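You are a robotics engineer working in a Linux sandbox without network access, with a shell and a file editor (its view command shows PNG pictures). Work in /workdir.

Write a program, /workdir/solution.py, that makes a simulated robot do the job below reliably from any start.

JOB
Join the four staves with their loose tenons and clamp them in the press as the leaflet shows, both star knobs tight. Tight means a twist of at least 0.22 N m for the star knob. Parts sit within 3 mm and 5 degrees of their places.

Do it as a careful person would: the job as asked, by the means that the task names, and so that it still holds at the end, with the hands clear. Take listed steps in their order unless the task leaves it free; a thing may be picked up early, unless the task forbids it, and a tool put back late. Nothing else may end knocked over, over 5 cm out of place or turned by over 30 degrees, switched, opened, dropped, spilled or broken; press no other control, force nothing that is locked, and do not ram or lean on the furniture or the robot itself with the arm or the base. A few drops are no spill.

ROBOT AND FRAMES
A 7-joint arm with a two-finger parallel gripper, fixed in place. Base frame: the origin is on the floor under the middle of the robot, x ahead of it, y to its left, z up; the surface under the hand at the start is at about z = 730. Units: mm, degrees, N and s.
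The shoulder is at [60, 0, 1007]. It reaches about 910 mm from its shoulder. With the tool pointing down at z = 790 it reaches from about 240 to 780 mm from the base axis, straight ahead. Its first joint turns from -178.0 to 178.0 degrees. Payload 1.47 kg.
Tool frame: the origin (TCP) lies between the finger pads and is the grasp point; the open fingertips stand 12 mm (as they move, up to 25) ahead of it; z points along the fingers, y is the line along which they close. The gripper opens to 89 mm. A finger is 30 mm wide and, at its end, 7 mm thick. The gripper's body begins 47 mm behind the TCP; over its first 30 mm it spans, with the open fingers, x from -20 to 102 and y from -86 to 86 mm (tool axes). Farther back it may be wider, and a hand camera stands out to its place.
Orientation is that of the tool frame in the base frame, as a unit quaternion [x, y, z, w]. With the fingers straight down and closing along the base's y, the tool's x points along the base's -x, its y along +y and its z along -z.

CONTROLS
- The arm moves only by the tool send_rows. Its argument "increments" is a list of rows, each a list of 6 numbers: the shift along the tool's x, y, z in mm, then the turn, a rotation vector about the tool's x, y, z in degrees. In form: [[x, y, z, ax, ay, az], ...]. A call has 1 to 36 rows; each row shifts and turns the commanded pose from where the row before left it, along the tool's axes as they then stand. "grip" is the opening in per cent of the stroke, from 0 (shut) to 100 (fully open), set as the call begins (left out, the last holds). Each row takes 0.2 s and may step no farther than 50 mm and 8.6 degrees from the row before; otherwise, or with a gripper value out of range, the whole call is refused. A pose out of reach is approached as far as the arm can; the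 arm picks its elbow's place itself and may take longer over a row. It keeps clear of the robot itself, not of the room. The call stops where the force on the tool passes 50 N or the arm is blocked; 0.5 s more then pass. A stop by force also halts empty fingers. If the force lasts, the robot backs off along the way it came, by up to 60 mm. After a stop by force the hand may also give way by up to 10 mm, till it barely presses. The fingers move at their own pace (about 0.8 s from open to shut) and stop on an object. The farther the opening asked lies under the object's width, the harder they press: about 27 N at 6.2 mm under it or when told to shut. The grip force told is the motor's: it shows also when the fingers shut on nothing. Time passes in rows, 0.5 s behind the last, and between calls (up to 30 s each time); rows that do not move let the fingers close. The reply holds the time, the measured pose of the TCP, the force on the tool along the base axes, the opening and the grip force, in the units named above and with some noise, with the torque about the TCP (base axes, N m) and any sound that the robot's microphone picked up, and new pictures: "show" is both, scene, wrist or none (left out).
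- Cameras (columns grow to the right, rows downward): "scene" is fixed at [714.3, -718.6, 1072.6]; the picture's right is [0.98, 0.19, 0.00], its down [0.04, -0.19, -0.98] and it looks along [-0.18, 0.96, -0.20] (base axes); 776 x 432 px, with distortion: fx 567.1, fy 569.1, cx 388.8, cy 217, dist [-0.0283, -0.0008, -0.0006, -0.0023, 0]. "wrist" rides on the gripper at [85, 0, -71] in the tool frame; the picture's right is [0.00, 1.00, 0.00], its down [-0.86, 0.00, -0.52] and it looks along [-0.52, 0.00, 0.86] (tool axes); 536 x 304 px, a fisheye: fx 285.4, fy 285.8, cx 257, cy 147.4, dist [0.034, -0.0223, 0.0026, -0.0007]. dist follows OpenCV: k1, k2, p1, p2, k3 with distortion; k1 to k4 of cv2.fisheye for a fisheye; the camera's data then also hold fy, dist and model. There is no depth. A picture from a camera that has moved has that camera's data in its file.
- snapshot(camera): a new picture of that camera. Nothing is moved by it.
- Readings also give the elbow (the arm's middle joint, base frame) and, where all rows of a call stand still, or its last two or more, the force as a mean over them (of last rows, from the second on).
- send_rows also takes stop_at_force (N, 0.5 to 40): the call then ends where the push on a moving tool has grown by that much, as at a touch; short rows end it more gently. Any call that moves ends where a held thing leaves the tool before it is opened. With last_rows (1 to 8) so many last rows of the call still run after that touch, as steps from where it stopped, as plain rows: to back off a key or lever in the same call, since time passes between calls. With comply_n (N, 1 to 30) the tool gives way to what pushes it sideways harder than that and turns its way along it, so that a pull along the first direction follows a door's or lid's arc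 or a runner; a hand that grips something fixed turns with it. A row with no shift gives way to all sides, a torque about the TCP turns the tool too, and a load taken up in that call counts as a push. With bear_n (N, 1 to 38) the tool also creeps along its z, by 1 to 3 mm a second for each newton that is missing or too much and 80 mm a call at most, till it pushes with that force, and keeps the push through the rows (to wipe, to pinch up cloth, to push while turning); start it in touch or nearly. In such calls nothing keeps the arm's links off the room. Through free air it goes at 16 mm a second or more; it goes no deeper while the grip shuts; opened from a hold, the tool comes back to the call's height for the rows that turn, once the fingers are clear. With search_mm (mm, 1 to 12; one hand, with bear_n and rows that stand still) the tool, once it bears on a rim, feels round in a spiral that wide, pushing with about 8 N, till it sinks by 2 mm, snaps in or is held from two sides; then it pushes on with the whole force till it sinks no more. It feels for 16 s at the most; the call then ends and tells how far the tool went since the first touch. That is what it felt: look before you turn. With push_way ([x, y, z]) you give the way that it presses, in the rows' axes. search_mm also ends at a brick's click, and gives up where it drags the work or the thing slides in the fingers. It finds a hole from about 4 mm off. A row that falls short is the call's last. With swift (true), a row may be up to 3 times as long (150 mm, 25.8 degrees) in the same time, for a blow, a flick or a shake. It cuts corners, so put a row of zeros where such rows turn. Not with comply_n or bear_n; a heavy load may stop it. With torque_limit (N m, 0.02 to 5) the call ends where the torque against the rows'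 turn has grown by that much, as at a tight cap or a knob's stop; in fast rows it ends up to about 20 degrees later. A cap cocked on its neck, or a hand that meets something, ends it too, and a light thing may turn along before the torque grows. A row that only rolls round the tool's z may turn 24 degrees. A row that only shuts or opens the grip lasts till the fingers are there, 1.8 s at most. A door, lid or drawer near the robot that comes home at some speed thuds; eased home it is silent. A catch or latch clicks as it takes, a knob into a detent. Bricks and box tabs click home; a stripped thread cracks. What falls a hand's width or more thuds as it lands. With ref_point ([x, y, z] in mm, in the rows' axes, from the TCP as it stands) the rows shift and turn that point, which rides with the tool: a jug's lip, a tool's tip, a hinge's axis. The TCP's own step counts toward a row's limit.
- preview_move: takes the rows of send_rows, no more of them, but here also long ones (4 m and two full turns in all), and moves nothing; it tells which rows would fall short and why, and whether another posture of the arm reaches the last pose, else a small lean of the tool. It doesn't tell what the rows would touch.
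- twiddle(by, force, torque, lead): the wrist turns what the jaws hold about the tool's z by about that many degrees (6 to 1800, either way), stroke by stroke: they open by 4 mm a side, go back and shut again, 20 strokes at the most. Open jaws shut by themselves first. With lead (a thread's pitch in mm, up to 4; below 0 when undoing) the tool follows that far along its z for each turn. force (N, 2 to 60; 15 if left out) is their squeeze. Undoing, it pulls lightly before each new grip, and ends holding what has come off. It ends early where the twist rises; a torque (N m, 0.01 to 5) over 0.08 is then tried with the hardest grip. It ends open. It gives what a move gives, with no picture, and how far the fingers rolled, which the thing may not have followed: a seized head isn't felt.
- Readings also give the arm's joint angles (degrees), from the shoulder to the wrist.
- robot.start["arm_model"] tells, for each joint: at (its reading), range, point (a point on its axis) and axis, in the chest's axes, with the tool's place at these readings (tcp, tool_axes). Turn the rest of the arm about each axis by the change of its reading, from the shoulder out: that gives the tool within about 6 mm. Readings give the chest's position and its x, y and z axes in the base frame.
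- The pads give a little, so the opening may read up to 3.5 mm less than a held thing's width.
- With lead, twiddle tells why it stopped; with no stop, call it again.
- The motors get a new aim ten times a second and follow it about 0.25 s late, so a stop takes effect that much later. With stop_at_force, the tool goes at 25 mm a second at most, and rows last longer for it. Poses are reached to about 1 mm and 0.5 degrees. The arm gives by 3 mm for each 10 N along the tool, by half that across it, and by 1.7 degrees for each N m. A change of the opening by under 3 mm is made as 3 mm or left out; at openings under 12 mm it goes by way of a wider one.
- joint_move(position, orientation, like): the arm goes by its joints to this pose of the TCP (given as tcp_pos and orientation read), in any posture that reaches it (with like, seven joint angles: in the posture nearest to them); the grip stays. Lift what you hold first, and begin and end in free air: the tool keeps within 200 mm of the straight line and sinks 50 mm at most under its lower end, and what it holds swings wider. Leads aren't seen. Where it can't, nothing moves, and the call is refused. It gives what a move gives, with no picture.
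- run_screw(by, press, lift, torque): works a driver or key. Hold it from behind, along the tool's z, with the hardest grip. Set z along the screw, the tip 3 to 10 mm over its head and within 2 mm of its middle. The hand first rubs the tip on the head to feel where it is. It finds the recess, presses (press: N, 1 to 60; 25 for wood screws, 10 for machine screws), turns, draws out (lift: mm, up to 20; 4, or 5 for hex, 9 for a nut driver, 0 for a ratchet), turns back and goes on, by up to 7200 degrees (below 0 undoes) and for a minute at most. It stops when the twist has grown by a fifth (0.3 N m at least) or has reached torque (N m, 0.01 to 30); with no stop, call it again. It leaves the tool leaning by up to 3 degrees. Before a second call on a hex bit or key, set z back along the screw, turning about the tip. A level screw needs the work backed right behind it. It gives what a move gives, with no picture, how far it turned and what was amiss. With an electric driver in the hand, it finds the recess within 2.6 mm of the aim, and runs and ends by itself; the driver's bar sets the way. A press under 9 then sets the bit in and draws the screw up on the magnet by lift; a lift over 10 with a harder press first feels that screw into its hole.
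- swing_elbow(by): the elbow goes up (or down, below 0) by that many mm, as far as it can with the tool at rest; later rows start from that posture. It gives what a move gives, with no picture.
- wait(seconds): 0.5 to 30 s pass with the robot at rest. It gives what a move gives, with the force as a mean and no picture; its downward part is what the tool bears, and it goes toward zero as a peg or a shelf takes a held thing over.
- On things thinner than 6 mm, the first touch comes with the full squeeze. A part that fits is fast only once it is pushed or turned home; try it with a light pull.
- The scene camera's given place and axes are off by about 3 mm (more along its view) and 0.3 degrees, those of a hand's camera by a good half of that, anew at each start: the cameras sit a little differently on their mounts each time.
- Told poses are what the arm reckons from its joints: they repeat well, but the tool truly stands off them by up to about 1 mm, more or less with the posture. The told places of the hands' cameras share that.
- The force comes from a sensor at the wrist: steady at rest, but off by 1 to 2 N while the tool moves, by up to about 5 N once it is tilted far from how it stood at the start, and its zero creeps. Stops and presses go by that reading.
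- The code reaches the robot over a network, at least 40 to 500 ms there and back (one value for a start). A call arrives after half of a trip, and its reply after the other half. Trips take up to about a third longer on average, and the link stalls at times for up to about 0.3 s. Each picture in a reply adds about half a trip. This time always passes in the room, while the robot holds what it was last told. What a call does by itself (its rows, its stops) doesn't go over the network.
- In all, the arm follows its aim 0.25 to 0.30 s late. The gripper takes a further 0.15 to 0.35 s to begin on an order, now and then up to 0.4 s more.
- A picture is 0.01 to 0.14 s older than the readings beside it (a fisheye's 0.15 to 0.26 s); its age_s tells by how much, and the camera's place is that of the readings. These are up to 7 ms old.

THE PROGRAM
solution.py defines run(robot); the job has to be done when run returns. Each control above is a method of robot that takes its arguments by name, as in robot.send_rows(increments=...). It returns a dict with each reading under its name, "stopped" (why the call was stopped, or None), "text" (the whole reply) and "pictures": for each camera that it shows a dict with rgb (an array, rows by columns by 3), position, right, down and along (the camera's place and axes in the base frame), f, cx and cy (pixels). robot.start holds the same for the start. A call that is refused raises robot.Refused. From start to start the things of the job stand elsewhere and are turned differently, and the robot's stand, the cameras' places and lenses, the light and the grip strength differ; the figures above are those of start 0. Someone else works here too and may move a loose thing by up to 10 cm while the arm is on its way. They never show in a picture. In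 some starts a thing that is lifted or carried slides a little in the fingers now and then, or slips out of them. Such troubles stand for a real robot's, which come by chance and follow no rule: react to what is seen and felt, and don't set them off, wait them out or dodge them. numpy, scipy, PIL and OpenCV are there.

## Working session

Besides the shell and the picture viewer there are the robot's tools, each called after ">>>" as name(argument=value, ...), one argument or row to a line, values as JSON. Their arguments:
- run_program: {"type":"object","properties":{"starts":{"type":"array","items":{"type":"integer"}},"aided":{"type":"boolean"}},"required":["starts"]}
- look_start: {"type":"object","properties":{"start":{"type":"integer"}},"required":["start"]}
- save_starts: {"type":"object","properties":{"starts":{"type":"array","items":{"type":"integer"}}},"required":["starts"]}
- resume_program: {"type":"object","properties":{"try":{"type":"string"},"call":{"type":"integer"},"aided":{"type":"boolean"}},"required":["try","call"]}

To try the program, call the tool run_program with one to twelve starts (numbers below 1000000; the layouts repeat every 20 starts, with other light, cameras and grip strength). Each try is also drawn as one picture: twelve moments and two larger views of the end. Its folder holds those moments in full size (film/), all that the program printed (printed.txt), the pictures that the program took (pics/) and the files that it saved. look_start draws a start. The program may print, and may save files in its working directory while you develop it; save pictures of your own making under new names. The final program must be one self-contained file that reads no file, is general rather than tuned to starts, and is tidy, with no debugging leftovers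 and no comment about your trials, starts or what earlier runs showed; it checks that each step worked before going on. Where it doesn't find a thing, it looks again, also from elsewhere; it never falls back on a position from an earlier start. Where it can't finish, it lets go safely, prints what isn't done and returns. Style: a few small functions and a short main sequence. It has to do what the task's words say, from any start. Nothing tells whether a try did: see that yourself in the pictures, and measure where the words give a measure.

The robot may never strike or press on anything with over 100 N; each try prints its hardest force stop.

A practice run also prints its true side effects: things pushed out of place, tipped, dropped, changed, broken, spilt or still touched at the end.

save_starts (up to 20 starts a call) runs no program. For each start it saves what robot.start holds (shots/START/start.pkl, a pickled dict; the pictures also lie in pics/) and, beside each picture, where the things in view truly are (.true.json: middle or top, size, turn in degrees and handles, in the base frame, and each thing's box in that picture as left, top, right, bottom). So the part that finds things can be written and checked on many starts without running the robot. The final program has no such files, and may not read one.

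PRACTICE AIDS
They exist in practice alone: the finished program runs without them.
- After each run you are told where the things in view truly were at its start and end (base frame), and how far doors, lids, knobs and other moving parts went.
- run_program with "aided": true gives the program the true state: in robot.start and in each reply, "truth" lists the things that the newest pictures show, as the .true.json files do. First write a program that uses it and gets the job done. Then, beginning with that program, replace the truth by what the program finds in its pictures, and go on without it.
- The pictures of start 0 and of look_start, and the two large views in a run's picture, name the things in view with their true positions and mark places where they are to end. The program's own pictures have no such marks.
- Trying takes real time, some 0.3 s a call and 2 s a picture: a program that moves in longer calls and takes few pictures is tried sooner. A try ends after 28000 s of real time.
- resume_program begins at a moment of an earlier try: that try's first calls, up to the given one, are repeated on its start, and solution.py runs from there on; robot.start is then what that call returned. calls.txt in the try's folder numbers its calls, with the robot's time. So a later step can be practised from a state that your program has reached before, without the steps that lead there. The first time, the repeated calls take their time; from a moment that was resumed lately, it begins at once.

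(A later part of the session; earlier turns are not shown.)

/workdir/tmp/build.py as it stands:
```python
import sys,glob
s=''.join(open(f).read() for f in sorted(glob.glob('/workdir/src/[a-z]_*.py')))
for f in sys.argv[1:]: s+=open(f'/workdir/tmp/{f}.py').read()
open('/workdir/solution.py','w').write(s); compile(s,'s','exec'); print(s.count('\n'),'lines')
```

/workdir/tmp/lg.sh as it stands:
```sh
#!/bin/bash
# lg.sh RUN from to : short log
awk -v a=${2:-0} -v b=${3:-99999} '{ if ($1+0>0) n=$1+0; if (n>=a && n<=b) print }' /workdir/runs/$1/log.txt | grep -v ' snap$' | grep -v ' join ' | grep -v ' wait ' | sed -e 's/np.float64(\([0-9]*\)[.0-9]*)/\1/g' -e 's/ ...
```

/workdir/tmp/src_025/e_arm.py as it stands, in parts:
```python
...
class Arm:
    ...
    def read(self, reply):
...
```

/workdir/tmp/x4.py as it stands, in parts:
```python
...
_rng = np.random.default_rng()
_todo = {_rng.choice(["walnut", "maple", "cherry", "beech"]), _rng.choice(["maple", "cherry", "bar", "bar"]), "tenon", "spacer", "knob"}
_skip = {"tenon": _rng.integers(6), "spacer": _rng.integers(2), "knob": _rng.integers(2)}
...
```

```bash
cd /workdir/tmp; python - <<'EOF'
s=open('x4.py').read()
s=s.replace('_rng.choice(["maple", "cherry", "bar", "bar"]), "tenon", "spacer", "knob"}','_rng.choice(["maple", "bar", "bar", "bar"]), _rng.choice(["tenon", "knob", "knob"]), "spacer", "knob"}')
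open('x4.py','w').write(s)
EOF
python mock.py 103 2>&1 | tail -5 | cut -c1-150; cd ..; python tmp/build.py dev x4; cp -r src tmp/src_026
```

```text
unreachable [ 463.1  -14.7 1068.4]
   maple t0 lean 0 cost 4 w18.0 0.9s
   spacer t0 lean 10 cost 10 w24.0 2.3s
   spacer t0 lean 45 cost 11 w24.0 3.6s
463 calls [np.float64(975.5), np.float64(975.3)]
1407 lines
```

>>> run_program(
  starts=[440,442,443,445,447,450,451,452,453,455,457,458],
  aided=true,
)

```text
start 440: the program ran to its end; ended at 1576 s after 836 calls; force stops 0; side effects: none; picture: runs/026_start440/film.png
truly, at the start (base frame, mm): walnut stave middle [271.0, 561.0, 761.0], turned 146.0 degrees; loose tenon middle [687.0, 114.0, 760.0], turned -45.0 degrees; loose tenon middle [722.0, 78.0, 760.0], turned -45.0 degrees; maple stave middle [97.0, 400.0, 757.0], turned -45.0 degrees; loose tenon middle [757.0, 43.0, 760.0], turned -45.0 degrees; loose tenon middle [721.0, 148.0, 760.0], turned -45.0 degrees; cherry stave middle [300.0, 619.0, 758.0], turned 138.0 degrees; loose tenon middle [756.0, 112.0, 760.0], turned -45.0 degrees; loose tenon middle [791.0, 77.0, 760.0], turned -45.0 degrees; beech stave middle [226.0, 441.0, 759.0], turned -54.0 degrees; clamp bar middle [396.0, 170.0, 751.0], turned -45.0 degrees; nylon spacer middle [390.0, 103.0, 745.0], turned 164.0 degrees; nylon spacer middle [659.0, -1.0, 745.0], turned -55.0 degrees; star knob middle [593.0, 77.0, 752.0], turned -168.0 degrees; star knob middle [899.0, 182.0, 741.0], turned 128.0 degrees; panel press middle [506.0, 279.0, 854.0], turned -45.0 degrees
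truly, at the end (base frame, mm): walnut stave middle [505.0, 279.0, 791.0], turned 135.0 degrees; maple stave middle [505.0, 279.0, 829.0], turned -45.0 degrees; cherry stave middle [505.0, 278.0, 864.0], turned 135.0 degrees; beech stave middle [505.0, 277.0, 901.0], turned 135.0 degrees; clamp bar middle [506.0, 279.0, 931.0], turned 135.0 degrees; nylon spacer middle [408.0, 377.0, 947.0], turned 101.0 degrees; nylon spacer middle [603.0, 182.0, 947.0], turned -91.0 degrees; star knob middle [603.0, 182.0, 963.0], turned 10.0 degrees; star knob middle [408.0, 377.0, 963.0], turned -175.0 degrees; panel press middle [505.0, 279.0, 854.0], turned -45.0 degrees; tenon block middle [739.0, 95.0, 749.0], turned -45.0 degrees; striped board parts board middle [470.0, 244.0, 735.0], turned -45.0 degrees

start 442: the program ran to its end; ended at 1657 s after 920 calls; force stops 0; side effects: none; picture: runs/026_start442/film.png
truly, at the start (base frame, mm): walnut stave middle [244.0, 520.0, 761.0], turned -45.0 degrees; loose tenon middle [651.0, 149.0, 760.0], turned -45.0 degrees; loose tenon middle [687.0, 114.0, 760.0], turned -45.0 degrees; maple stave middle [97.0, 409.0, 757.0], turned -27.0 degrees; loose tenon middle [722.0, 78.0, 760.0], turned -45.0 degrees; loose tenon middle [685.0, 183.0, 760.0], turned -45.0 degrees; cherry stave middle [297.0, 573.0, 758.0], turned -45.0 degrees; loose tenon middle [721.0, 148.0, 760.0], turned -45.0 degrees; loose tenon middle [756.0, 112.0, 760.0], turned -45.0 degrees; beech stave middle [169.0, 510.0, 759.0], turned 127.0 degrees; clamp bar middle [361.0, 205.0, 751.0], turned -45.0 degrees; nylon spacer middle [629.0, 315.0, 745.0], turned -167.0 degrees; nylon spacer middle [688.0, -4.0, 745.0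], turned -45.0 degrees; star knob middle [800.0, 48.0, 752.0], turned -103.0 degrees; star knob middle [631.0, -116.0, 752.0], turned 83.0 degrees; panel press middle [470.0, 315.0, 854.0], turned -45.0 degrees
truly, at the end (base frame, mm): walnut stave middle [470.0, 314.0, 791.0], turned -45.0 degrees; maple stave middle [470.0, 314.0, 829.0], turned -45.0 degrees; cherry stave middle [470.0, 314.0, 864.0], turned -45.0 degrees; beech stave middle [469.0, 314.0, 901.0], turned -45.0 degrees; clamp bar middle [470.0, 316.0, 931.0], turned -45.0 degrees; nylon spacer middle [373.0, 412.0, 947.0], turned 59.0 degrees; nylon spacer middle [567.0, 217.0, 947.0], turned -89.0 degrees; star knob middle [372.0, 412.0, 963.0], turned 38.0 degrees; star knob middle [568.0, 217.0, 963.0], turned 45.0 degrees; panel press middle [470.0, 315.0, 854.0], turned -45.0 degrees; tenon block middle [704.0, 131.0, 749.0], turned -45.0 degrees; striped board parts board middle [435.0, 279.0, 735.0], turned -45.0 degrees

start 443: the program ran to its end; ended at 2442 s after 1178 calls; force stops 0; side effects: none; picture: runs/026_start443/film.png
truly, at the start (base frame, mm): walnut stave middle [456.0, 529.0, 761.0], turned 90.0 degrees; loose tenon middle [516.0, -55.0, 760.0], turned -90.0 degrees; loose tenon middle [516.0, -105.0, 760.0], turned -90.0 degrees; maple stave middle [480.0, 387.0, 757.0], turned 1.0 degrees; loose tenon middle [516.0, -155.0, 760.0], turned -90.0 degrees; loose tenon middle [564.0, -55.0, 760.0], turned -90.0 degrees; cherry stave middle [560.0, 531.0, 758.0], turned 101.0 degrees; loose tenon middle [564.0, -105.0, 760.0], turned -90.0 degrees; loose tenon middle [564.0, -155.0, 760.0], turned -90.0 degrees; beech stave middle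 [304.0, 488.0, 759.0], turned 88.0 degrees; clamp bar middle [350.0, 190.0, 751.0], turned -90.0 degrees; nylon spacer middle [277.0, -3.0, 735.0], turned -45.0 degrees; nylon spacer middle [788.0, -37.0, 735.0], turned -16.0 degrees; star knob middle [445.0, -20.0, 752.0], turned 3.0 degrees; star knob middle [277.0, 89.0, 744.0], turned -140.0 degrees; tenon block middle [540.0, -105.0, 749.0], turned -90.0 degrees
truly, at the end (base frame, mm): walnut stave middle [505.0, 190.0, 791.0], turned 90.0 degrees; loose tenon middle [505.0, 260.0, 812.0], turned -90.0 degrees; loose tenon middle [417.0, 512.0, 756.0], turned 90.0 degrees; maple stave middle [343.0, -89.0, 855.0], turned -87.0 degrees; loose tenon middle [505.0, 121.0, 812.0], turned -90.0 degrees; loose tenon middle [542.0, 101.0, 785.0], turned -93.0 degrees; cherry stave middle [560.0, 531.0, 758.0], turned 101.0 degrees; loose tenon middle [383.0, -189.0, 755.0], turned 117.0 degrees; loose tenon middle [564.0, -155.0, 760.0], turned -90.0 degrees; beech stave middle [304.0, 488.0, 759.0], turned 88.0 degrees; clamp bar middle [349.0, 190.0, 751.0], turned -89.0 degrees; nylon spacer middle [277.0, -3.0, 735.0], turned -45.0 degrees; nylon spacer middle [788.0, -37.0, 735.0], turned -16.0 degrees; star knob middle [445.0, -20.0, 752.0], turned 3.0 degrees; star knob middle [277.0, 89.0, 744.0], turned -140.0 degrees; tenon block middle [540.0, -105.0, 749.0], turned -90.0 degrees

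start 445: the program ran to its end; ended at 844 s after 465 calls; force stops 0; side effects: none; picture: runs/026_start445/film.png
truly, at the start (base frame, mm): walnut stave middle [552.0, 370.0, 761.0], turned 88.0 degrees; loose tenon middle [466.0, -205.0, 760.0], turned -90.0 degrees; loose tenon middle [466.0, -255.0, 760.0], turned -90.0 degrees; maple stave middle [249.0, 371.0, 757.0], turned -83.0 degrees; loose tenon middle [466.0, -305.0, 760.0], turned -90.0 degrees; loose tenon middle [514.0, -205.0, 760.0], turned -90.0 degrees; cherry stave middle [423.0, 408.0, 758.0], turned -78.0 degrees; loose tenon middle [514.0, -255.0, 760.0], turned -90.0 degrees; loose tenon middle [514.0, -305.0, 760.0], turned -90.0 degrees; beech stave middle [365.0, 345.0, 759.0], turned -90.0 degrees; clamp bar middle [293.0, -8.0, 751.0], turned 102.0 degrees; nylon spacer middle [417.0, -279.0, 745.0], turned -161.0 degrees; nylon spacer middle [676.0, -286.0, 735.0], turned -124.0 degrees; star knob middle [322.0, -361.0, 752.0], turned -67.0 degrees; star knob middle [268.0, -219.0, 752.0], turned 117.0 degrees; panel press middle [455.0, 40.0, 854.0], turned -90.0 degrees
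truly, at the end (base frame, mm): walnut stave middle [455.0, 40.0, 791.0], turned -90.0 degrees; maple stave middle [455.0, 39.0, 829.0], turned -90.0 degrees; loose tenon middle [454.0, 119.0, 882.0], turned -89.0 degrees; cherry stave middle [455.0, 39.0, 864.0], turned -89.0 degrees; loose tenon middle [578.0, -193.0, 739.0], turned -90.0 degrees; beech stave middle [365.0, 345.0, 759.0], turned -90.0 degrees; clamp bar middle [293.0, -8.0, 751.0], turned 102.0 degrees; nylon spacer middle [417.0, -279.0, 745.0], turned -161.0 degrees; nylon spacer middle [676.0, -286.0, 735.0], turned -124.0 degrees; star knob middle [322.0, -361.0, 752.0], turned -67.0 degrees; star knob middle [268.0, -219.0, 752.0], turned 117.0 degrees; tenon block middle [490.0, -255.0, 749.0], turned -90.0 degrees; panel press middle [455.0, 40.0, 854.0], turned -90.0 degrees; striped board parts board middle [405.0, 40.0, 735.0], turned -90.0 degrees

start 447: the program ran to its end; ended at 1468 s after 826 calls; force stops 0; side effects: press walnut on the floor; picture: runs/026_start447/film.png
truly, at the start (base frame, mm): walnut stave middle [256.0, 236.0, 761.0], turned 91.0 degrees; loose tenon middle [466.0, -105.0, 760.0], turned -90.0 degrees; loose tenon middle [466.0, -155.0, 760.0], turned -90.0 degrees; maple stave middle [308.0, 456.0, 757.0], turned 97.0 degrees; loose tenon middle [466.0, -205.0, 760.0], turned -90.0 degrees; loose tenon middle [514.0, -105.0, 760.0], turned -90.0 degrees; cherry stave middle [533.0, 451.0, 758.0], turned -94.0 degrees; loose tenon middle [514.0, -155.0, 760.0], turned -90.0 degrees; loose tenon middle [514.0, -205.0, 760.0], turned -90.0 degrees; beech stave middle [401.0, 520.0, 759.0], turned 116.0 degrees; clamp bar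 middle [315.0, 86.0, 751.0], turned 95.0 degrees; nylon spacer middle [404.0, -130.0, 745.0], turned 116.0 degrees; nylon spacer middle [687.0, 15.0, 735.0], turned 111.0 degrees; star knob middle [333.0, -217.0, 752.0], turned 39.0 degrees; star knob middle [226.0, -85.0, 744.0], turned 89.0 degrees; panel press middle [455.0, 140.0, 854.0], turned -90.0 degrees
truly, at the end (base frame, mm): walnut stave middle [311.0, 302.0, 9.0], turned -137.0 degrees; loose tenon middle [466.0, -105.0, 760.0], turned -90.0 degrees; loose tenon middle [466.0, -155.0, 760.0], turned -90.0 degrees; maple stave middle [308.0, 456.0, 757.0], turned 97.0 degrees; loose tenon middle [466.0, -205.0, 760.0], turned -90.0 degrees; loose tenon middle [514.0, -105.0, 760.0], turned -90.0 degrees; cherry stave middle [533.0, 451.0, 758.0], turned -94.0 degrees; loose tenon middle [514.0, -155.0, 760.0], turned -90.0 degrees; loose tenon middle [514.0, -205.0, 760.0], turned -90.0 degrees; beech stave middle [401.0, 520.0, 759.0], turned 116.0 degrees; clamp bar middle [315.0, 86.0, 751.0], turned 95.0 degrees; nylon spacer middle [404.0, -130.0, 745.0], turned 116.0 degrees; nylon spacer middle [687.0, 15.0, 735.0], turned 111.0 degrees; star knob middle [333.0, -217.0, 752.0], turned 39.0 degrees; star knob middle [226.0, -85.0, 744.0], turned 89.0 degrees; tenon block middle [490.0, -155.0, 749.0], turned -90.0 degrees

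start 450: the program ran to its end; ended at 1103 s after 616 calls; force stops 0; side effects: none; picture: runs/026_start450/film.png
truly, at the start (base frame, mm): walnut stave middle [455.0, 224.0, 761.0], turned -90.0 degrees; loose tenon middle [516.0, -405.0, 760.0], turned -90.0 degrees; loose tenon middle [516.0, -455.0, 760.0], turned -90.0 degrees; maple stave middle [608.0, 20.0, 757.0], turned -93.0 degrees; loose tenon middle [516.0, -505.0, 760.0], turned -90.0 degrees; loose tenon middle [564.0, -405.0, 760.0], turned -90.0 degrees; cherry stave middle [565.0, 145.0, 758.0], turned -90.0 degrees; loose tenon middle [564.0, -455.0, 760.0], turned -90.0 degrees; loose tenon middle [564.0, -505.0, 760.0], turned -90.0 degrees; beech stave middle [415.0, 145.0, 759.0], turned -90.0 degrees; clamp bar middle [350.0, -160.0, 751.0], turned -90.0 degrees; nylon spacer middle [283.0, -257.0, 741.0], turned -136.0 degrees; nylon spacer middle [393.0, -522.0, 745.0], turned -162.0 degrees; star knob middle [338.0, -476.0, 752.0], turned 35.0 degrees; star knob middle [684.0, -491.0, 741.0], turned 57.0 degrees; panel press middle [505.0, -160.0, 854.0], turned -90.0 degrees
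truly, at the end (base frame, mm): 
truly, parts that move: light switch rocker turns from -7 (shut) to 7 (open) degrees: 7 at the start, 7 to 7 on the way, 7 at the end

start 451: the program ran to its end; ended at 924 s after 552 calls; force stops 0; side effects: none; picture: runs/026_start451/film.png
truly, at the start (base frame, mm): walnut stave middle [467.0, 227.0, 761.0], turned -93.0 degrees; loose tenon middle [516.0, -305.0, 760.0], turned -90.0 degrees; loose tenon middle [516.0, -355.0, 760.0], turned -90.0 degrees; maple stave middle [315.0, 275.0, 757.0], turned -90.0 degrees; loose tenon middle [516.0, -405.0, 760.0], turned -90.0 degrees; loose tenon middle [564.0, -305.0, 760.0], turned -90.0 degrees; cherry stave middle [565.0, 245.0, 758.0], turned -90.0 degrees; loose tenon middle [564.0, -355.0, 760.0], turned -90.0 degrees; loose tenon middle [564.0, -405.0, 760.0], turned -90.0 degrees; beech stave middle [405.0, 333.0, 759.0], turned -81.0 degrees; clamp bar middle [312.0, -288.0, 751.0], turned 102.0 degrees; nylon spacer middle [443.0, -249.0, 745.0], turned 71.0 degrees; nylon spacer middle [463.0, -293.0, 745.0], turned -91.0 degrees; star knob middle [421.0, -458.0, 752.0], turned -60.0 degrees; star knob middle [731.0, -464.0, 741.0], turned 92.0 degrees
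truly, at the end (base frame, mm): walnut stave middle [505.0, -59.0, 791.0], turned 90.0 degrees; loose tenon middle [532.0, -244.0, 743.0], turned 50.0 degrees; maple stave middle [504.0, -59.0, 829.0], turned -90.0 degrees; cherry stave middle [504.0, -60.0, 864.0], turned -90.0 degrees; loose tenon middle [503.0, 20.0, 882.0], turned -90.0 degrees; beech stave middle [405.0, 333.0, 759.0], turned -81.0 degrees; clamp bar middle [312.0, -288.0, 751.0], turned 102.0 degrees; nylon spacer middle [363.0, -50.0, 745.0], turned 14.0 degrees; nylon spacer middle [418.0, -302.0, 745.0], turned -146.0 degrees; star knob middle [421.0, -458.0, 752.0], turned -60.0 degrees; star knob middle [731.0, -464.0, 741.0], turned 92.0 degrees; tenon block middle [540.0, -355.0, 749.0], turned -90.0 degrees; panel press middle [505.0, -60.0, 854.0], turned -90.0 degrees; striped board parts board middle [455.0, -60.0, 735.0], turned -90.0 degrees

start 452: the program ran to its end; ended at 1484 s after 706 calls; force stops 0; side effects: none; picture: runs/026_start452/film.png
truly, at the start (base frame, mm): walnut stave middle [490.0, 195.0, 761.0], turned -90.0 degrees; loose tenon middle [516.0, -355.0, 760.0], turned -90.0 degrees; loose tenon middle [516.0, -405.0, 760.0], turned -90.0 degrees; maple stave middle [328.0, 178.0, 757.0], turned -64.0 degrees; loose tenon middle [516.0, -455.0, 760.0], turned -90.0 degrees; loose tenon middle [564.0, -355.0, 760.0], turned -90.0 degrees; cherry stave middle [579.0, 267.0, 758.0], turned 88.0 degrees; loose tenon middle [564.0, -405.0, 760.0], turned -90.0 degrees; loose tenon middle [564.0, -455.0, 760.0], turned -90.0 degrees; beech stave middle [415.0, 195.0, 759.0], turned -90.0 degrees; clamp bar middle [350.0, -110.0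, 751.0], turned -90.0 degrees; nylon spacer middle [572.0, -515.0, 745.0], turned 41.0 degrees; nylon spacer middle [690.0, -325.0, 735.0], turned 26.0 degrees; star knob middle [292.0, -247.0, 752.0], turned 45.0 degrees; star knob middle [452.0, -399.0, 752.0], turned -46.0 degrees
truly, at the end (base frame, mm): walnut stave middle [505.0, -111.0, 791.0], turned -90.0 degrees; maple stave middle [504.0, -111.0, 829.0], turned -90.0 degrees; cherry stave middle [504.0, -111.0, 864.0], turned 90.0 degrees; beech stave middle [505.0, -112.0, 901.0], turned -90.0 degrees; clamp bar middle [506.0, -111.0, 931.0], turned -90.0 degrees; nylon spacer middle [504.0, -249.0, 947.0], turned -145.0 degrees; star knob middle [384.0, -386.0, 752.0], turned -158.0 degrees; tenon block middle [540.0, -405.0, 749.0], turned -90.0 degrees; striped board parts board middle [455.0, -110.0, 735.0], turned -90.0 degrees; panel press middle [505.0, -111.0, 854.0], turned -90.0 degrees
truly, parts that move: light switch rocker turns from -7 (shut) to 7 (open) degrees: 7 at the start, 7 to 7 on the way, 7 at the end

start 453: the program ran to its end; ended at 1930 s after 1037 calls; force stops 0; side effects: none; picture: runs/026_start453/film.png
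truly, at the start (base frame, mm): walnut stave middle [173.0, 590.0, 761.0], turned -45.0 degrees; loose tenon middle [581.0, 220.0, 760.0], turned -45.0 degrees; loose tenon middle [616.0, 185.0, 760.0], turned -45.0 degrees; maple stave middle [19.0, 477.0, 757.0], turned 141.0 degrees; loose tenon middle [651.0, 149.0, 760.0], turned -45.0 degrees; loose tenon middle [614.0, 254.0, 760.0], turned -45.0 degrees; cherry stave middle [226.0, 643.0, 758.0], turned -45.0 degrees; loose tenon middle [650.0, 218.0, 760.0], turned -45.0 degrees; loose tenon middle [685.0, 183.0, 760.0], turned -45.0 degrees; beech stave middle [120.0, 537.0, 759.0], turned -45.0 degrees; clamp bar middle [290.0, 276.0, 751.0], turned -45.0 degrees; nylon spacer middle [435.0, 148.0, 745.0], turned 180.0 degrees; nylon spacer middle [687.0, 86.0, 745.0], turned 24.0 degrees; star knob middle [244.0, 213.0, 744.0], turned -45.0 degrees; star knob middle [552.0, 24.0, 752.0], turned -131.0 degrees; striped board parts board middle [364.0, 350.0, 735.0], turned -45.0 degrees
truly, at the end (base frame, mm): walnut stave middle [400.0, 385.0, 791.0], turned 135.0 degrees; maple stave middle [399.0, 385.0, 829.0], turned 135.0 degrees; cherry stave middle [398.0, 385.0, 864.0], turned -44.0 degrees; beech stave middle [399.0, 385.0, 901.0], turned -45.0 degrees; clamp bar middle [399.0, 386.0, 931.0], turned -45.0 degrees; nylon spacer middle [302.0, 482.0, 947.0], turned 114.0 degrees; nylon spacer middle [497.0, 287.0, 947.0], turned -72.0 degrees; star knob middle [302.0, 483.0, 963.0], turned 178.0 degrees; star knob middle [497.0, 288.0, 963.0], turned 63.0 degrees; panel press middle [400.0, 385.0, 854.0], turned -45.0 degrees; tenon block middle [633.0, 202.0, 749.0], turned -45.0 degrees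; striped board parts board middle [364.0, 350.0, 735.0], turned -45.0 degrees

start 455: the program ran to its end; ended at 1405 s after 782 calls; force stops 0; side effects: none; picture: runs/026_start455/film.png
truly, at the start (base frame, mm): walnut stave middle [244.0, 590.0, 761.0], turned -45.0 degrees; loose tenon middle [651.0, 220.0, 760.0], turned -45.0 degrees; loose tenon middle [687.0, 185.0, 760.0], turned -45.0 degrees; maple stave middle [76.0, 519.0, 757.0], turned -71.0 degrees; loose tenon middle [722.0, 149.0, 760.0], turned -45.0 degrees; loose tenon middle [685.0, 254.0, 760.0], turned -45.0 degrees; cherry stave middle [259.0, 709.0, 758.0], turned 141.0 degrees; loose tenon middle [721.0, 218.0, 760.0], turned -45.0 degrees; loose tenon middle [756.0, 183.0, 760.0], turned -45.0 degrees; beech stave middle [208.0, 570.0, 759.0], turned -49.0 degrees; clamp bar middle [375.0, 267.0, 751.0], turned -52.0 degrees; nylon spacer middle [783.0, 111.0, 745.0], turned -92.0 degrees; nylon spacer middle [573.0, -41.0, 735.0], turned 152.0 degrees; star knob middle [845.0, 194.0, 744.0], turned 130.0 degrees; star knob middle [546.0, 59.0, 752.0], turned 23.0 degrees
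truly, at the end (base frame, mm): walnut stave middle [470.0, 386.0, 791.0], turned -45.0 degrees; maple stave middle [470.0, 385.0, 829.0], turned 135.0 degrees; cherry stave middle [470.0, 385.0, 864.0], turned 135.0 degrees; beech stave middle [470.0, 386.0, 901.0], turned 135.0 degrees; clamp bar middle [469.0, 386.0, 931.0], turned -45.0 degrees; nylon spacer middle [372.0, 483.0, 947.0], turned 86.0 degrees; nylon spacer middle [568.0, 288.0, 947.0], turned 113.0 degrees; star knob middle [373.0, 483.0, 963.0], turned -113.0 degrees; star knob middle [568.0, 288.0, 963.0], turned -131.0 degrees; panel press middle [470.0, 386.0, 854.0], turned -45.0 degrees; tenon block middle [704.0, 202.0, 749.0], turned -45.0 degrees; striped board parts board middle [435.0, 350.0, 735.0], turned -45.0 degrees

start 457: the program ran to its end; ended at 1181 s after 638 calls; force stops 0; side effects: none; picture: runs/026_start457/film.png
truly, at the start (base frame, mm): walnut stave middle [209.0, 555.0, 761.0], turned -45.0 degrees; loose tenon middle [616.0, 185.0, 760.0], turned -45.0 degrees; loose tenon middle [651.0, 149.0, 760.0], turned -45.0 degrees; maple stave middle [103.0, 449.0, 757.0], turned -45.0 degrees; loose tenon middle [687.0, 114.0, 760.0], turned -45.0 degrees; loose tenon middle [650.0, 218.0, 760.0], turned -45.0 degrees; cherry stave middle [262.0, 608.0, 758.0], turned -45.0 degrees; loose tenon middle [685.0, 183.0, 760.0], turned -45.0 degrees; loose tenon middle [721.0, 148.0, 760.0], turned -45.0 degrees; beech stave middle [174.0, 461.0, 759.0], turned 132.0 degrees; clamp bar middle [340.0, 224.0, 751.0], turned -29.0 degrees; nylon spacer middle [601.0, 250.0, 745.0], turned 65.0 degrees; nylon spacer middle [644.0, -16.0,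 745.0], turned -42.0 degrees; star knob middle [486.0, 93.0, 752.0], turned 35.0 degrees; star knob middle [703.0, 41.0, 752.0], turned 140.0 degrees
truly, at the end (base frame, mm): walnut stave middle [435.0, 350.0, 791.0], turned -45.0 degrees; maple stave middle [435.0, 350.0, 829.0], turned -45.0 degrees; cherry stave middle [435.0, 350.0, 864.0], turned -45.0 degrees; beech stave middle [434.0, 349.0, 901.0], turned -45.0 degrees; clamp bar middle [435.0, 350.0, 931.0], turned -45.0 degrees; nylon spacer middle [775.0, 446.0, 741.0], turned 83.0 degrees; nylon spacer middle [336.0, 448.0, 947.0], turned -86.0 degrees; star knob middle [486.0, 93.0, 752.0], turned 35.0 degrees; star knob middle [703.0, 41.0, 752.0], turned 140.0 degrees; tenon block middle [668.0, 166.0, 749.0], turned -45.0 degrees; panel press middle [435.0, 350.0, 854.0], turned -45.0 degrees; striped board parts board middle [400.0, 315.0, 735.0], turned -45.0 degrees

start 458: the program ran to its end; ended at 1736 s after 938 calls; force stops 1, the hardest at 69 N; side effects: none; picture: runs/026_start458/film.png
truly, at the start (base frame, mm): walnut stave middle [244.0, 520.0, 761.0], turned -45.0 degrees; loose tenon middle [651.0, 149.0, 760.0], turned -45.0 degrees; loose tenon middle [687.0, 114.0, 760.0], turned -45.0 degrees; maple stave middle [138.0, 414.0, 757.0], turned -45.0 degrees; loose tenon middle [722.0, 78.0, 760.0], turned -45.0 degrees; loose tenon middle [685.0, 183.0, 760.0], turned -45.0 degrees; cherry stave middle [307.0, 607.0, 758.0], turned 132.0 degrees; loose tenon middle [721.0, 148.0, 760.0], turned -45.0 degrees; loose tenon middle [756.0, 112.0, 760.0], turned -45.0 degrees; beech stave middle [191.0, 467.0, 759.0], turned -45.0 degrees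; clamp bar middle [361.0, 205.0, 751.0], turned -45.0 degrees; nylon spacer middle [507.0, -42.0, 741.0], turned -44.0 degrees; nylon spacer middle [814.0, 87.0, 745.0], turned -14.0 degrees; star knob middle [327.0, 158.0, 752.0], turned -104.0 degrees; star knob middle [655.0, 1.0, 752.0], turned -98.0 degrees; panel press middle [470.0, 315.0, 854.0], turned -45.0 degrees
truly, at the end (base frame, mm): walnut stave middle [469.0, 314.0, 791.0], turned -46.0 degrees; loose tenon middle [438.0, 345.0, 846.0], turned 134.0 degrees; maple stave middle [469.0, 313.0, 829.0], turned -46.0 degrees; loose tenon middle [500.0, 281.0, 846.0], turned -46.0 degrees; cherry stave middle [290.0, 534.0, 854.0], turned 47.0 degrees; loose tenon middle [723.0, 118.0, 760.0], turned -145.0 degrees; loose tenon middle [756.0, 112.0, 760.0], turned -44.0 degrees; beech stave middle [191.0, 467.0, 759.0], turned -45.0 degrees; clamp bar middle [361.0, 205.0, 751.0], turned -45.0 degrees; nylon spacer middle [507.0, -42.0, 741.0], turned -44.0 degrees; nylon spacer middle [814.0, 87.0, 745.0], turned -14.0 degrees; star knob middle [327.0, 158.0, 752.0], turned -104.0 degrees; star knob middle [655.0, 1.0, 752.0], turned -98.0 degrees; striped board leaflet middle [428.0, 684.0, 863.0], turned -46.0 degrees; panel press middle [469.0, 313.0, 854.0], turned -46.0 degrees; striped board parts board middle [435.0, 279.0, 735.0], turned -45.0 degrees
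```

```bash
cd /workdir; wc -l src/*.py; ls runs | tail -15; cat tmp/lg3.sh; cat tmp/tl.sh
```

```text
   89 src/a_geometry.py
  134 src/b_parts.py
   91 src/c_vision.py
  230 src/d_find.py
  130 src/e_arm.py
  159 src/f_plan.py
  162 src/g_look.py
  309 src/h_work.py
 1304 total
025_start431
025_start436
025_start439
026_start440
026_start442
026_start443
026_start445
026_start447
026_start450
026_start451
026_start452
026_start453
026_start455
026_start457
026_start458
#!/bin/bash
/workdir/tmp/lg.sh $1 $2 $3 | grep -v '^> ' | sed -e 's/\.0 / /g' -e 's/\.0\]/]/g' -e 's/ J7 [-0-9.]*//' -e 's/ M\[[^]]*\]//' -e 's/ ([0-9.]*s)//' -e 's/STOP\([0-9]*\) the force on the tool change/STOP\1/' -e 's/ e\[[^]]*\]//' -e 's/{grip: \([0-9]*\)[.0-9]*}/g\1/'| cut -c1-170
#!/bin/bash
awk '/DROP.*tenon/{p=1} p' ../runs/$1/log.txt | grep -E "^DROP|^====|^easiest_grasp: cost|PRINT|'grip': 0.0\}|^(refit|find): tenon|^> (seat|set_a)|50 N|CRASH" | sed -e 's/np.float64//g' -e "s/'//g" -e 's/ e\[.*op/ op/' -e 's/ J3 [-0-9.]* J7 [-0-9.]*//' -e 's/  */ /g' -e 's/\[ /[/g' -e 's/, / /g' -e 's/ ([0-9.]*s)//' -e 's/moved [^T]*//' -e 's/T\[.*\(y[-0-9.]* t[0-9]*\) d(local)/T \1 /' -e 's/\.0 / /g' -e 's/\.0\]/]/g' -e 's/send1 {grip: 0.0} t[0-9]*//' -e 's/: tenon//' -e 's/easiest_grasp://' -e 's/(Step.*//' -e 's/tool goal.*//' | cut -c1-${2:-100}
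```

```bash
cd /workdir; cat src/a_geometry.py src/b_parts.py src/e_arm.py
```

```text
"""Stack four staves with loose tenons in the panel press; clamp them with bar, spacers and knobs.

Poses are 4x4 matrices in the base frame (mm, degrees). A thing's own frame lies in the middle
of its top face, with x along its length and z up.
"""
from contextlib import suppress
from copy import copy
from dataclasses import dataclass
from functools import cache
from itertools import product, takewhile
from typing import NamedTuple

import cv2
import numpy as np
from numpy.linalg import inv, norm
from scipy.spatial.transform import Rotation


class Trouble(Exception):
    """A step did not work out."""


def expect(condition, complaint):
    if not condition:
        raise Trouble(complaint)


# ---------------------------------------------------------------- geometry

def rigid(rotation, position):
    pose = np.eye(4)
    pose[:3, :3], pose[:3, 3] = rotation, position
    return pose


def frame(x=0, y=0, z=0, yaw=0, pitch=0, roll=0):
    return rigid(Rotation.from_euler("ZYX", [yaw, pitch, roll], degrees=True).as_matrix(), [x, y, z])


def from_row(row):
    """The pose for a shift and a rotation vector."""
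    return rigid(cv2.Rodrigues(np.radians(row[3:]))[0], row[:3])


def to_row(pose):
    return np.r_[pose[:3, 3], Rotation.from_matrix(pose[:3, :3]).as_rotvec(degrees=True)]


def apply(pose, points):
    return points @ pose[:3, :3].T + pose[:3, 3]


def raised(pose, height):
    return frame(z=height) @ pose


def apart(pose, other):
    return norm((pose - other)[:3, 3])


def unit(vectors):
    return vectors / (norm(vectors, axis=-1, keepdims=True) + 1e-9)


def heading(vector):
    return np.degrees(np.arctan2(vector[1], vector[0]))


def tilt(pose):
    return np.degrees(np.arccos(np.clip(pose[2, 2], -1, 1)))


def lattice(*spans, spacing=9):
    """Points that fill a box, given its span along each axis."""
    return np.array(list(product(*(np.linspace(a, b, 2 + int(abs(b - a) / spacing)) for a, b in spans))))


def rectangle(length, width):
    return np.array([[1, -1], [1, 1], [-1, 1], [-1, -1]]) * [length / 2, width / 2]


def circle(diameter, sides=16, lobes=0):
    angle = np.arange(sides) * 2 * np.pi / sides
    return (diameter / 2 + lobes * np.cos(6 * angle))[:, None] * np.c_[np.cos(angle), np.sin(angle)]


def oblong(length, width):
    end = circle(width, 8)[[6, 7, 0, 1, 2]] + [(length - width) / 2, 0]
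    return np.r_[end, -end]


# ---------------------------------------------------------------- the parts and the job

def prism_edges(outline, wall):
    """Samples on the edges of an upright prism: point, tangent and the normals of both faces."""
    up, samples = np.array([0, 0, 1.0]), []
    corners = np.c_[outline, np.zeros(len(outline))]
    for before, corner, after in zip(np.roll(corners, 1, 0), corners, np.roll(corners, -1, 0)):
        along, count = unit(after - corner), max(1, int(norm(after - corner) ** 0.6))
        side, last_side = np.cross(along, up), np.cross(unit(corner - before), up)
        tops = corner + np.outer((np.arange(count) + 0.8) / (count + 0.6), after - corner)
        samples += [[top, along, up, side if wall else up] for top in tops]
        if wall:
            samples += [[top - wall * up, along, -up, side] for top in tops]
            samples += [[corner - share * wall * up, up, last_side, side] for share in (0.25, 0.5, 0.75)]
    return np.array(samples)


def moved_edges(pose, edges):
    return edges @ pose[:3, :3].T + np.r_[pose[None, :3, 3], np.zeros((3, 3))]


class Shape:
    """A prism with holes in its top and bottom faces.

    colour: log brightness, log red/green and log green/blue, all against those of the mat.
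    wall: how much of the height shows as a side wall. bite: how far the fingers reach down it.
    extras: further solid boxes, as (middle, size).
    """

    def __init__(self, outline, height, colour, holes=(), holes_below=(), wall=None, bite=0, extras=()):
        self.outline, self.height, self.colour, self.bite = outline, height, np.float32(colour), bite
        self.length, self.width = np.ptp(outline, axis=0)
        self.round, self.long = self.length < 1.2 * self.width, self.length > 200
        self.holes, self.holes_below, self.wall = holes, holes_below, wall or height
        self.edges = np.concatenate([prism_edges(outline, self.wall), *(prism_edges(hole, 0) for hole in holes),
                                     *(moved_edges(self.face(2), prism_edges(hole, 0)) for hole in holes_below)])
        self.boxes = [((0, 0, -height / 2), (self.length, self.width, height)), *extras]

    def face(self, quarter):
        """The frame of the top (0), the bottom (2) or a side (1, 3), with z pointing out of it."""
        return frame(z=-self.height / 2, roll=90 * quarter) @ frame(z=(self.height, self.width)[quarter % 2] / 2)

    def joined(self, *others):
        """This shape with others set on it, each given as (shape, pose)."""
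        whole = copy(self)
        for shape, pose in others:
            whole.edges = np.r_[whole.edges, moved_edges(pose, shape.edges)]
            whole.boxes = whole.boxes + [(apply(pose, np.array(middle)), size) for middle, size in shape.boxes]
        return whole

    def points(self):
        return np.r_[self.edges[:, 0], [[0, 0, -self.height]]]


def pair(outline, x):
    return [outline + [x, 0], outline - [x, 0]] if x else []


def stave(height, mortises_above, mortises_below, colour):
    mortise = oblong(20.6, 6.6)
    return Shape(rectangle(228, 18), height, colour, pair(mortise, mortises_above), pair(mortise, mortises_below), bite=22)


def star_knob(colour):
    star = Shape(circle(37, 36, lobes=2.4), 13, colour, [BORE], bite=15)
    knob = star.joined((Shape(circle(18, 12), 10, colour, (), [BORE]), frame(z=-13)))
    knob.height = 23
    return knob


ROD_X, ROD_HEIGHT, BORE = 138, 185, circle(9.4, 8)
RODS = [(Shape(circle(8, 12), ROD_HEIGHT, (0, 0, 0)), frame(x, 0, ROD_HEIGHT)) for x in (-ROD_X, ROD_X)]
FEET = [((x, 0, -36), (50, 150, 12)) for x in (-110, 110)]
WALL_AND_WINDOW = [((-740, 93, 0), (4000, 200, 2000)), ((0, 70, 500), (1200, 200, 1000)), ((0, 45, 10), (1200, 200, 20))]
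SHAPES = {
    "sill": Shape(rectangle(1200, 200), 30, (0, 0, 0), extras=WALL_AND_WINDOW),
    "mat": Shape(rectangle(860, 330), 10, (0, 0, 0), extras=[((0, 0, -60), (3000, 3000, 100))]),
    "leaflet": Shape(rectangle(420, 297), 100, (0.7, 0.41, 0.09), wall=0.5, extras=[((0, 0, 0), (420, 297, 8))]),
    "press": Shape(rectangle(320, 80), 42, (0.63, 0.56, 0.30), [rectangle(228.8, 18.8)], wall=30, extras=FEET).joined(*RODS),
    "block": Shape(rectangle(150, 90), 17, (0.53, 0.51, 0.20)),
    "walnut": stave(42, 70, 0, (-0.24, 0.65, 0.22)),
    "maple": stave(34, 45, 70, (0.87, 0.43, 0.17)),
    "cherry": stave(36, 80, 45, (0.06, 0.92, 0.40)),
    "beech": stave(38, 0, 80, (0.58, 0.60, 0.37)),
    "bar": Shape(rectangle(320, 32), 22, (0.35, 0.61, 0.45), *[pair(circle(10.6, 8), ROD_X)] * 2, bite=17),
    "tenon": Shape(oblong(20, 6), 30, (0.38, 0.62, 0.36), bite=12.5),
    "spacer": Shape(circle(24), 10, (0.74, 0.40, 0.07), [BORE], [BORE], bite=7.5),
    "knob": star_knob((-0.58, 0.37, 0.02)),
}
STAVES, EITHER_WAY_UP = {"walnut", "maple", "cherry", "beech"}, {"bar", "tenon", "spacer"}
SOCKETS = [frame(x, y, 18) for x in (-50, 0, 50) for y in (-24, 24)]
SILL_FROM_MAT = frame(740, 405, 248)


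@dataclass(eq=False)
class Thing:
    """Something on the table.

    base: the thing that it sits in or on and moves with. tries: how often it was sent for.
    missed: it was not where it seemed to be.
    """
    name: str
    pose: np.ndarray
    base: "Thing" = None
    tries: int = 0
    missed: bool = False

    @property
    def shape(self):
        return SHAPES[self.name]


class Step(NamedTuple):
    """A part's top goes to (x, 0, z) in the frame of a landmark; its slot, tenons or rods take it in by depth."""
    part: str
    landmark: str
    x: float
    z: float
    depth: float


BOARD = [
    Step("walnut", "press", 0, 30, 12), Step("tenon", "walnut", -70, 15, 15), Step("tenon", "walnut", 70, 15, 15),
    Step("maple", "press", 0, 64, 15), Step("tenon", "maple", -45, 15, 15), Step("tenon", "maple", 45, 15, 15),
    Step("cherry", "press", 0, 100, 15), Step("tenon", "cherry", -80, 15, 15), Step("tenon", "cherry", 80, 15, 15),
    Step("beech", "press", 0, 138, 15),
]
CLAMP = [
    Step("bar", "press", 0, 160, 47),
    Step("spacer", "press", -ROD_X, 170, 25), Step("spacer", "press", ROD_X, 170, 25),
    Step("knob", "press", -ROD_X, 201, 7.5), Step("knob", "press", ROD_X, 201, 7.5),
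]


# ---------------------------------------------------------------- the arm and its hand

STROKE = 89
STILL = [0.0] * 6


def fingertip(opening):
    return 25 - 13 * (opening / STROKE) ** 3


@cache
def hand_points(opening):
    """Points that fill the fingers, their links, the gripper's body, the camera and the wrist, in the tool's frame."""
    gap, tip = opening / 2, fingertip(opening)
    half = [((-15, 15), (gap, gap + 7), (tip - 13, tip)), ((-15, 15), (gap, gap + 14), (-12, tip - 13)),
            ((-15, 15), (gap, gap + 20), (-22, -12)), ((-15, 15), (gap, gap + 32), (-32, -20)),
            ((-15, 15), (0, 52 + 0.39 * opening), (-75, -32)), ((-35, 35), (0, 50), (-150, -45)),
            ((-56, -35), (0, 18), (-120, -82)), ((72, 108), (0, 18), (-100, -62))]
    points = np.concatenate([lattice(*spans) for spans in half])
    return np.r_[points, points * [1, -1, 1], lattice((-45, 45), (-45, 45), (-260, -150), spacing=31)]


class Arm:
    """The robot, with its latest readings, the pose it was last told, the part in its hand and the walls it keeps off."""

    def __init__(self, robot):
        self.robot, self.model = robot, {key: np.array(value) for key, value in robot.start["arm_model"].items()}
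        self.chest = rigid(np.transpose(robot.start["chest axes"]), robot.start["chest position"])
        self.part, self.hold, self.walls = None, None, []
        self.read(robot.start)
        camera = robot.start["pictures"]["wrist"]
        axes = Rotation.from_matrix([camera[axis] for axis in ("right", "down", "along")]).as_matrix().T
        self.aim, self.mount = self.pose, inv(self.pose) @ rigid(axes, camera["position"])

    def read(self, reply):
        self.pose = rigid(Rotation.from_quat(reply["orientation"]).as_matrix(), reply["tcp_pos"])
        self.opening, self.squeezing = reply["opening"], reply["finger_force"] > 5
        self.angles, self.stopped = np.array(reply["joint angles"]), reply["stopped"] or ""
        if self.stopped:
            self.aim = self.pose
        if self.part and ("left the tool" in self.stopped or self.opening < 3):
            part, self.part = self.part, None
            if norm((self.pose - part.pose)[:2, 3]) > 40:
                part.pose, part.base = self.pose @ inv(self.hold), None
            raise Trouble(f"the {part.name} slipped out of the fingers")

    def call(self, control, **arguments):
        self.read(getattr(self.robot, control)(**arguments))

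    def load(self):
        """Points that fill the held part, in the tool's frame."""
        return apply(inv(self.hold), self.part.shape.points()) if self.part else np.zeros((0, 3))

    def chain(self, angles):
        """The tool's pose at these joint angles, and a point and the direction of each joint's axis."""
        pose, points, axes = self.chest, [], []
        for point, axis, turn in zip(self.model["point"], self.model["axis"], angles - self.model["at"]):
            points.append(apply(pose, point))
            axes.append(pose[:3, :3] @ axis)
            spin = cv2.Rodrigues(axis * np.radians(turn))[0]
            pose = pose @ rigid(spin, point - spin @ point)
        return pose @ rigid(self.model["tool_axes"].T, self.model["tcp"]), np.array(points), np.array(axes)

    def solve(self, goal):
        """Joint angles for a pose, with the elbow up and well short of stretched; None if there are none."""
        azimuth = heading(goal[:3, 3] - SHOULDER)
        angles = np.array([azimuth, 10, 0, 100, 0, 60, (azimuth - heading(goal[:, 1]) + 90) % 360 - 180])
        free, (low, high) = [0, 1, 3, 4, 5, 6], self.model["range"].T
        for _ in range(25):
            pose, points, axes = self.chain(angles)
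            error = np.r_[(goal - pose)[:3, 3], 200 * cv2.Rodrigues(goal[:3, :3] @ pose[:3, :3].T)[0].ravel()]
            if norm(error) < 0.5:
                angles[6] = (angles[6] + 180) % 360 - 180
                return angles if angles[3] > 36 and np.all((low + 3 < angles) & (angles < high - 3)) else None
            slopes = np.c_[np.cross(axes, pose[:3, 3] - points), 200 * axes][free]
            step = np.degrees(np.linalg.solve(slopes @ slopes.T + 25 * np.eye(6), slopes @ error))
            angles[free] += step * min(1, 20 / np.abs(step).max())
        return None

    def send(self, rows, **options):
        self.call("send_rows", increments=np.array(rows).tolist(), **options)

    def glide(self, *poses, step=50, turn=8, **options):
        """Go through the poses in straight lines, in one call."""
        rows = []
        for pose in poses:
            change = to_row(inv(self.aim) @ pose)
            count = int(max(norm(change[:3]) / step, norm(change[3:]) / turn)) + 1
            way = [from_row(change * index / count) for index in range(count + 1)]
            rows += [to_row(inv(here) @ there) for here, there in zip(way, way[1:])]
            self.aim = pose
        self.send(rows + [STILL], **options)

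    def go(self, *poses, **options):
        """Glide through free air and make sure of the last pose."""
        self.glide(*poses, **options)
        if not self.stopped and apart(self.pose, poses[-1]) > 1.5:
            self.aim = self.pose
            self.glide(poses[-1], **options)
        expect(not self.stopped and apart(self.pose, poses[-1]) < 4, "the hand was held up on its way")

    def swing(self, goal):
        """Go by the joints; close to the robot's own body the last bit goes in a straight line. Returns whether it can."""
        turn, outward = Rotation.from_matrix(goal[:3, :3]).as_quat(), unit((goal[:3, 3] - SHOULDER)[:2])
        for shift in range(0, 150, 30):
            self.aim = stop = frame(*shift * outward) @ goal
            with suppress(self.robot.Refused):
                if (angles := self.solve(stop)) is not None:
                    self.call("joint_move", position=stop[:3, 3].tolist(), orientation=turn.tolist(), like=angles.tolist())
                    expect(apart(self.pose, stop) < 10, "the arm was held up on its way")
                    if shift:
                        self.go(goal)
                    return True
        return False

    def grip(self, opening):
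        self.send([STILL], grip=min(100, 100 * opening / STROKE))

    def look(self):
        """A view past the fingers and their load."""
        self.call("wait", seconds=0.5)
        view = View(self.robot.snapshot(camera="wrist")["pictures"]["wrist"], self.pose @ self.mount)
        finger = lattice((-17, 17), (self.opening / 2 - 1, self.opening / 2 + 22), (-45, fingertip(self.opening) + 2))
        for side in (1, -1):
            view.hide(apply(self.pose, finger * [1, side, 1]))
        if self.part:
            view.hide(apply(self.pose, self.load() * [1, 1.2, 1]))
        return view
```

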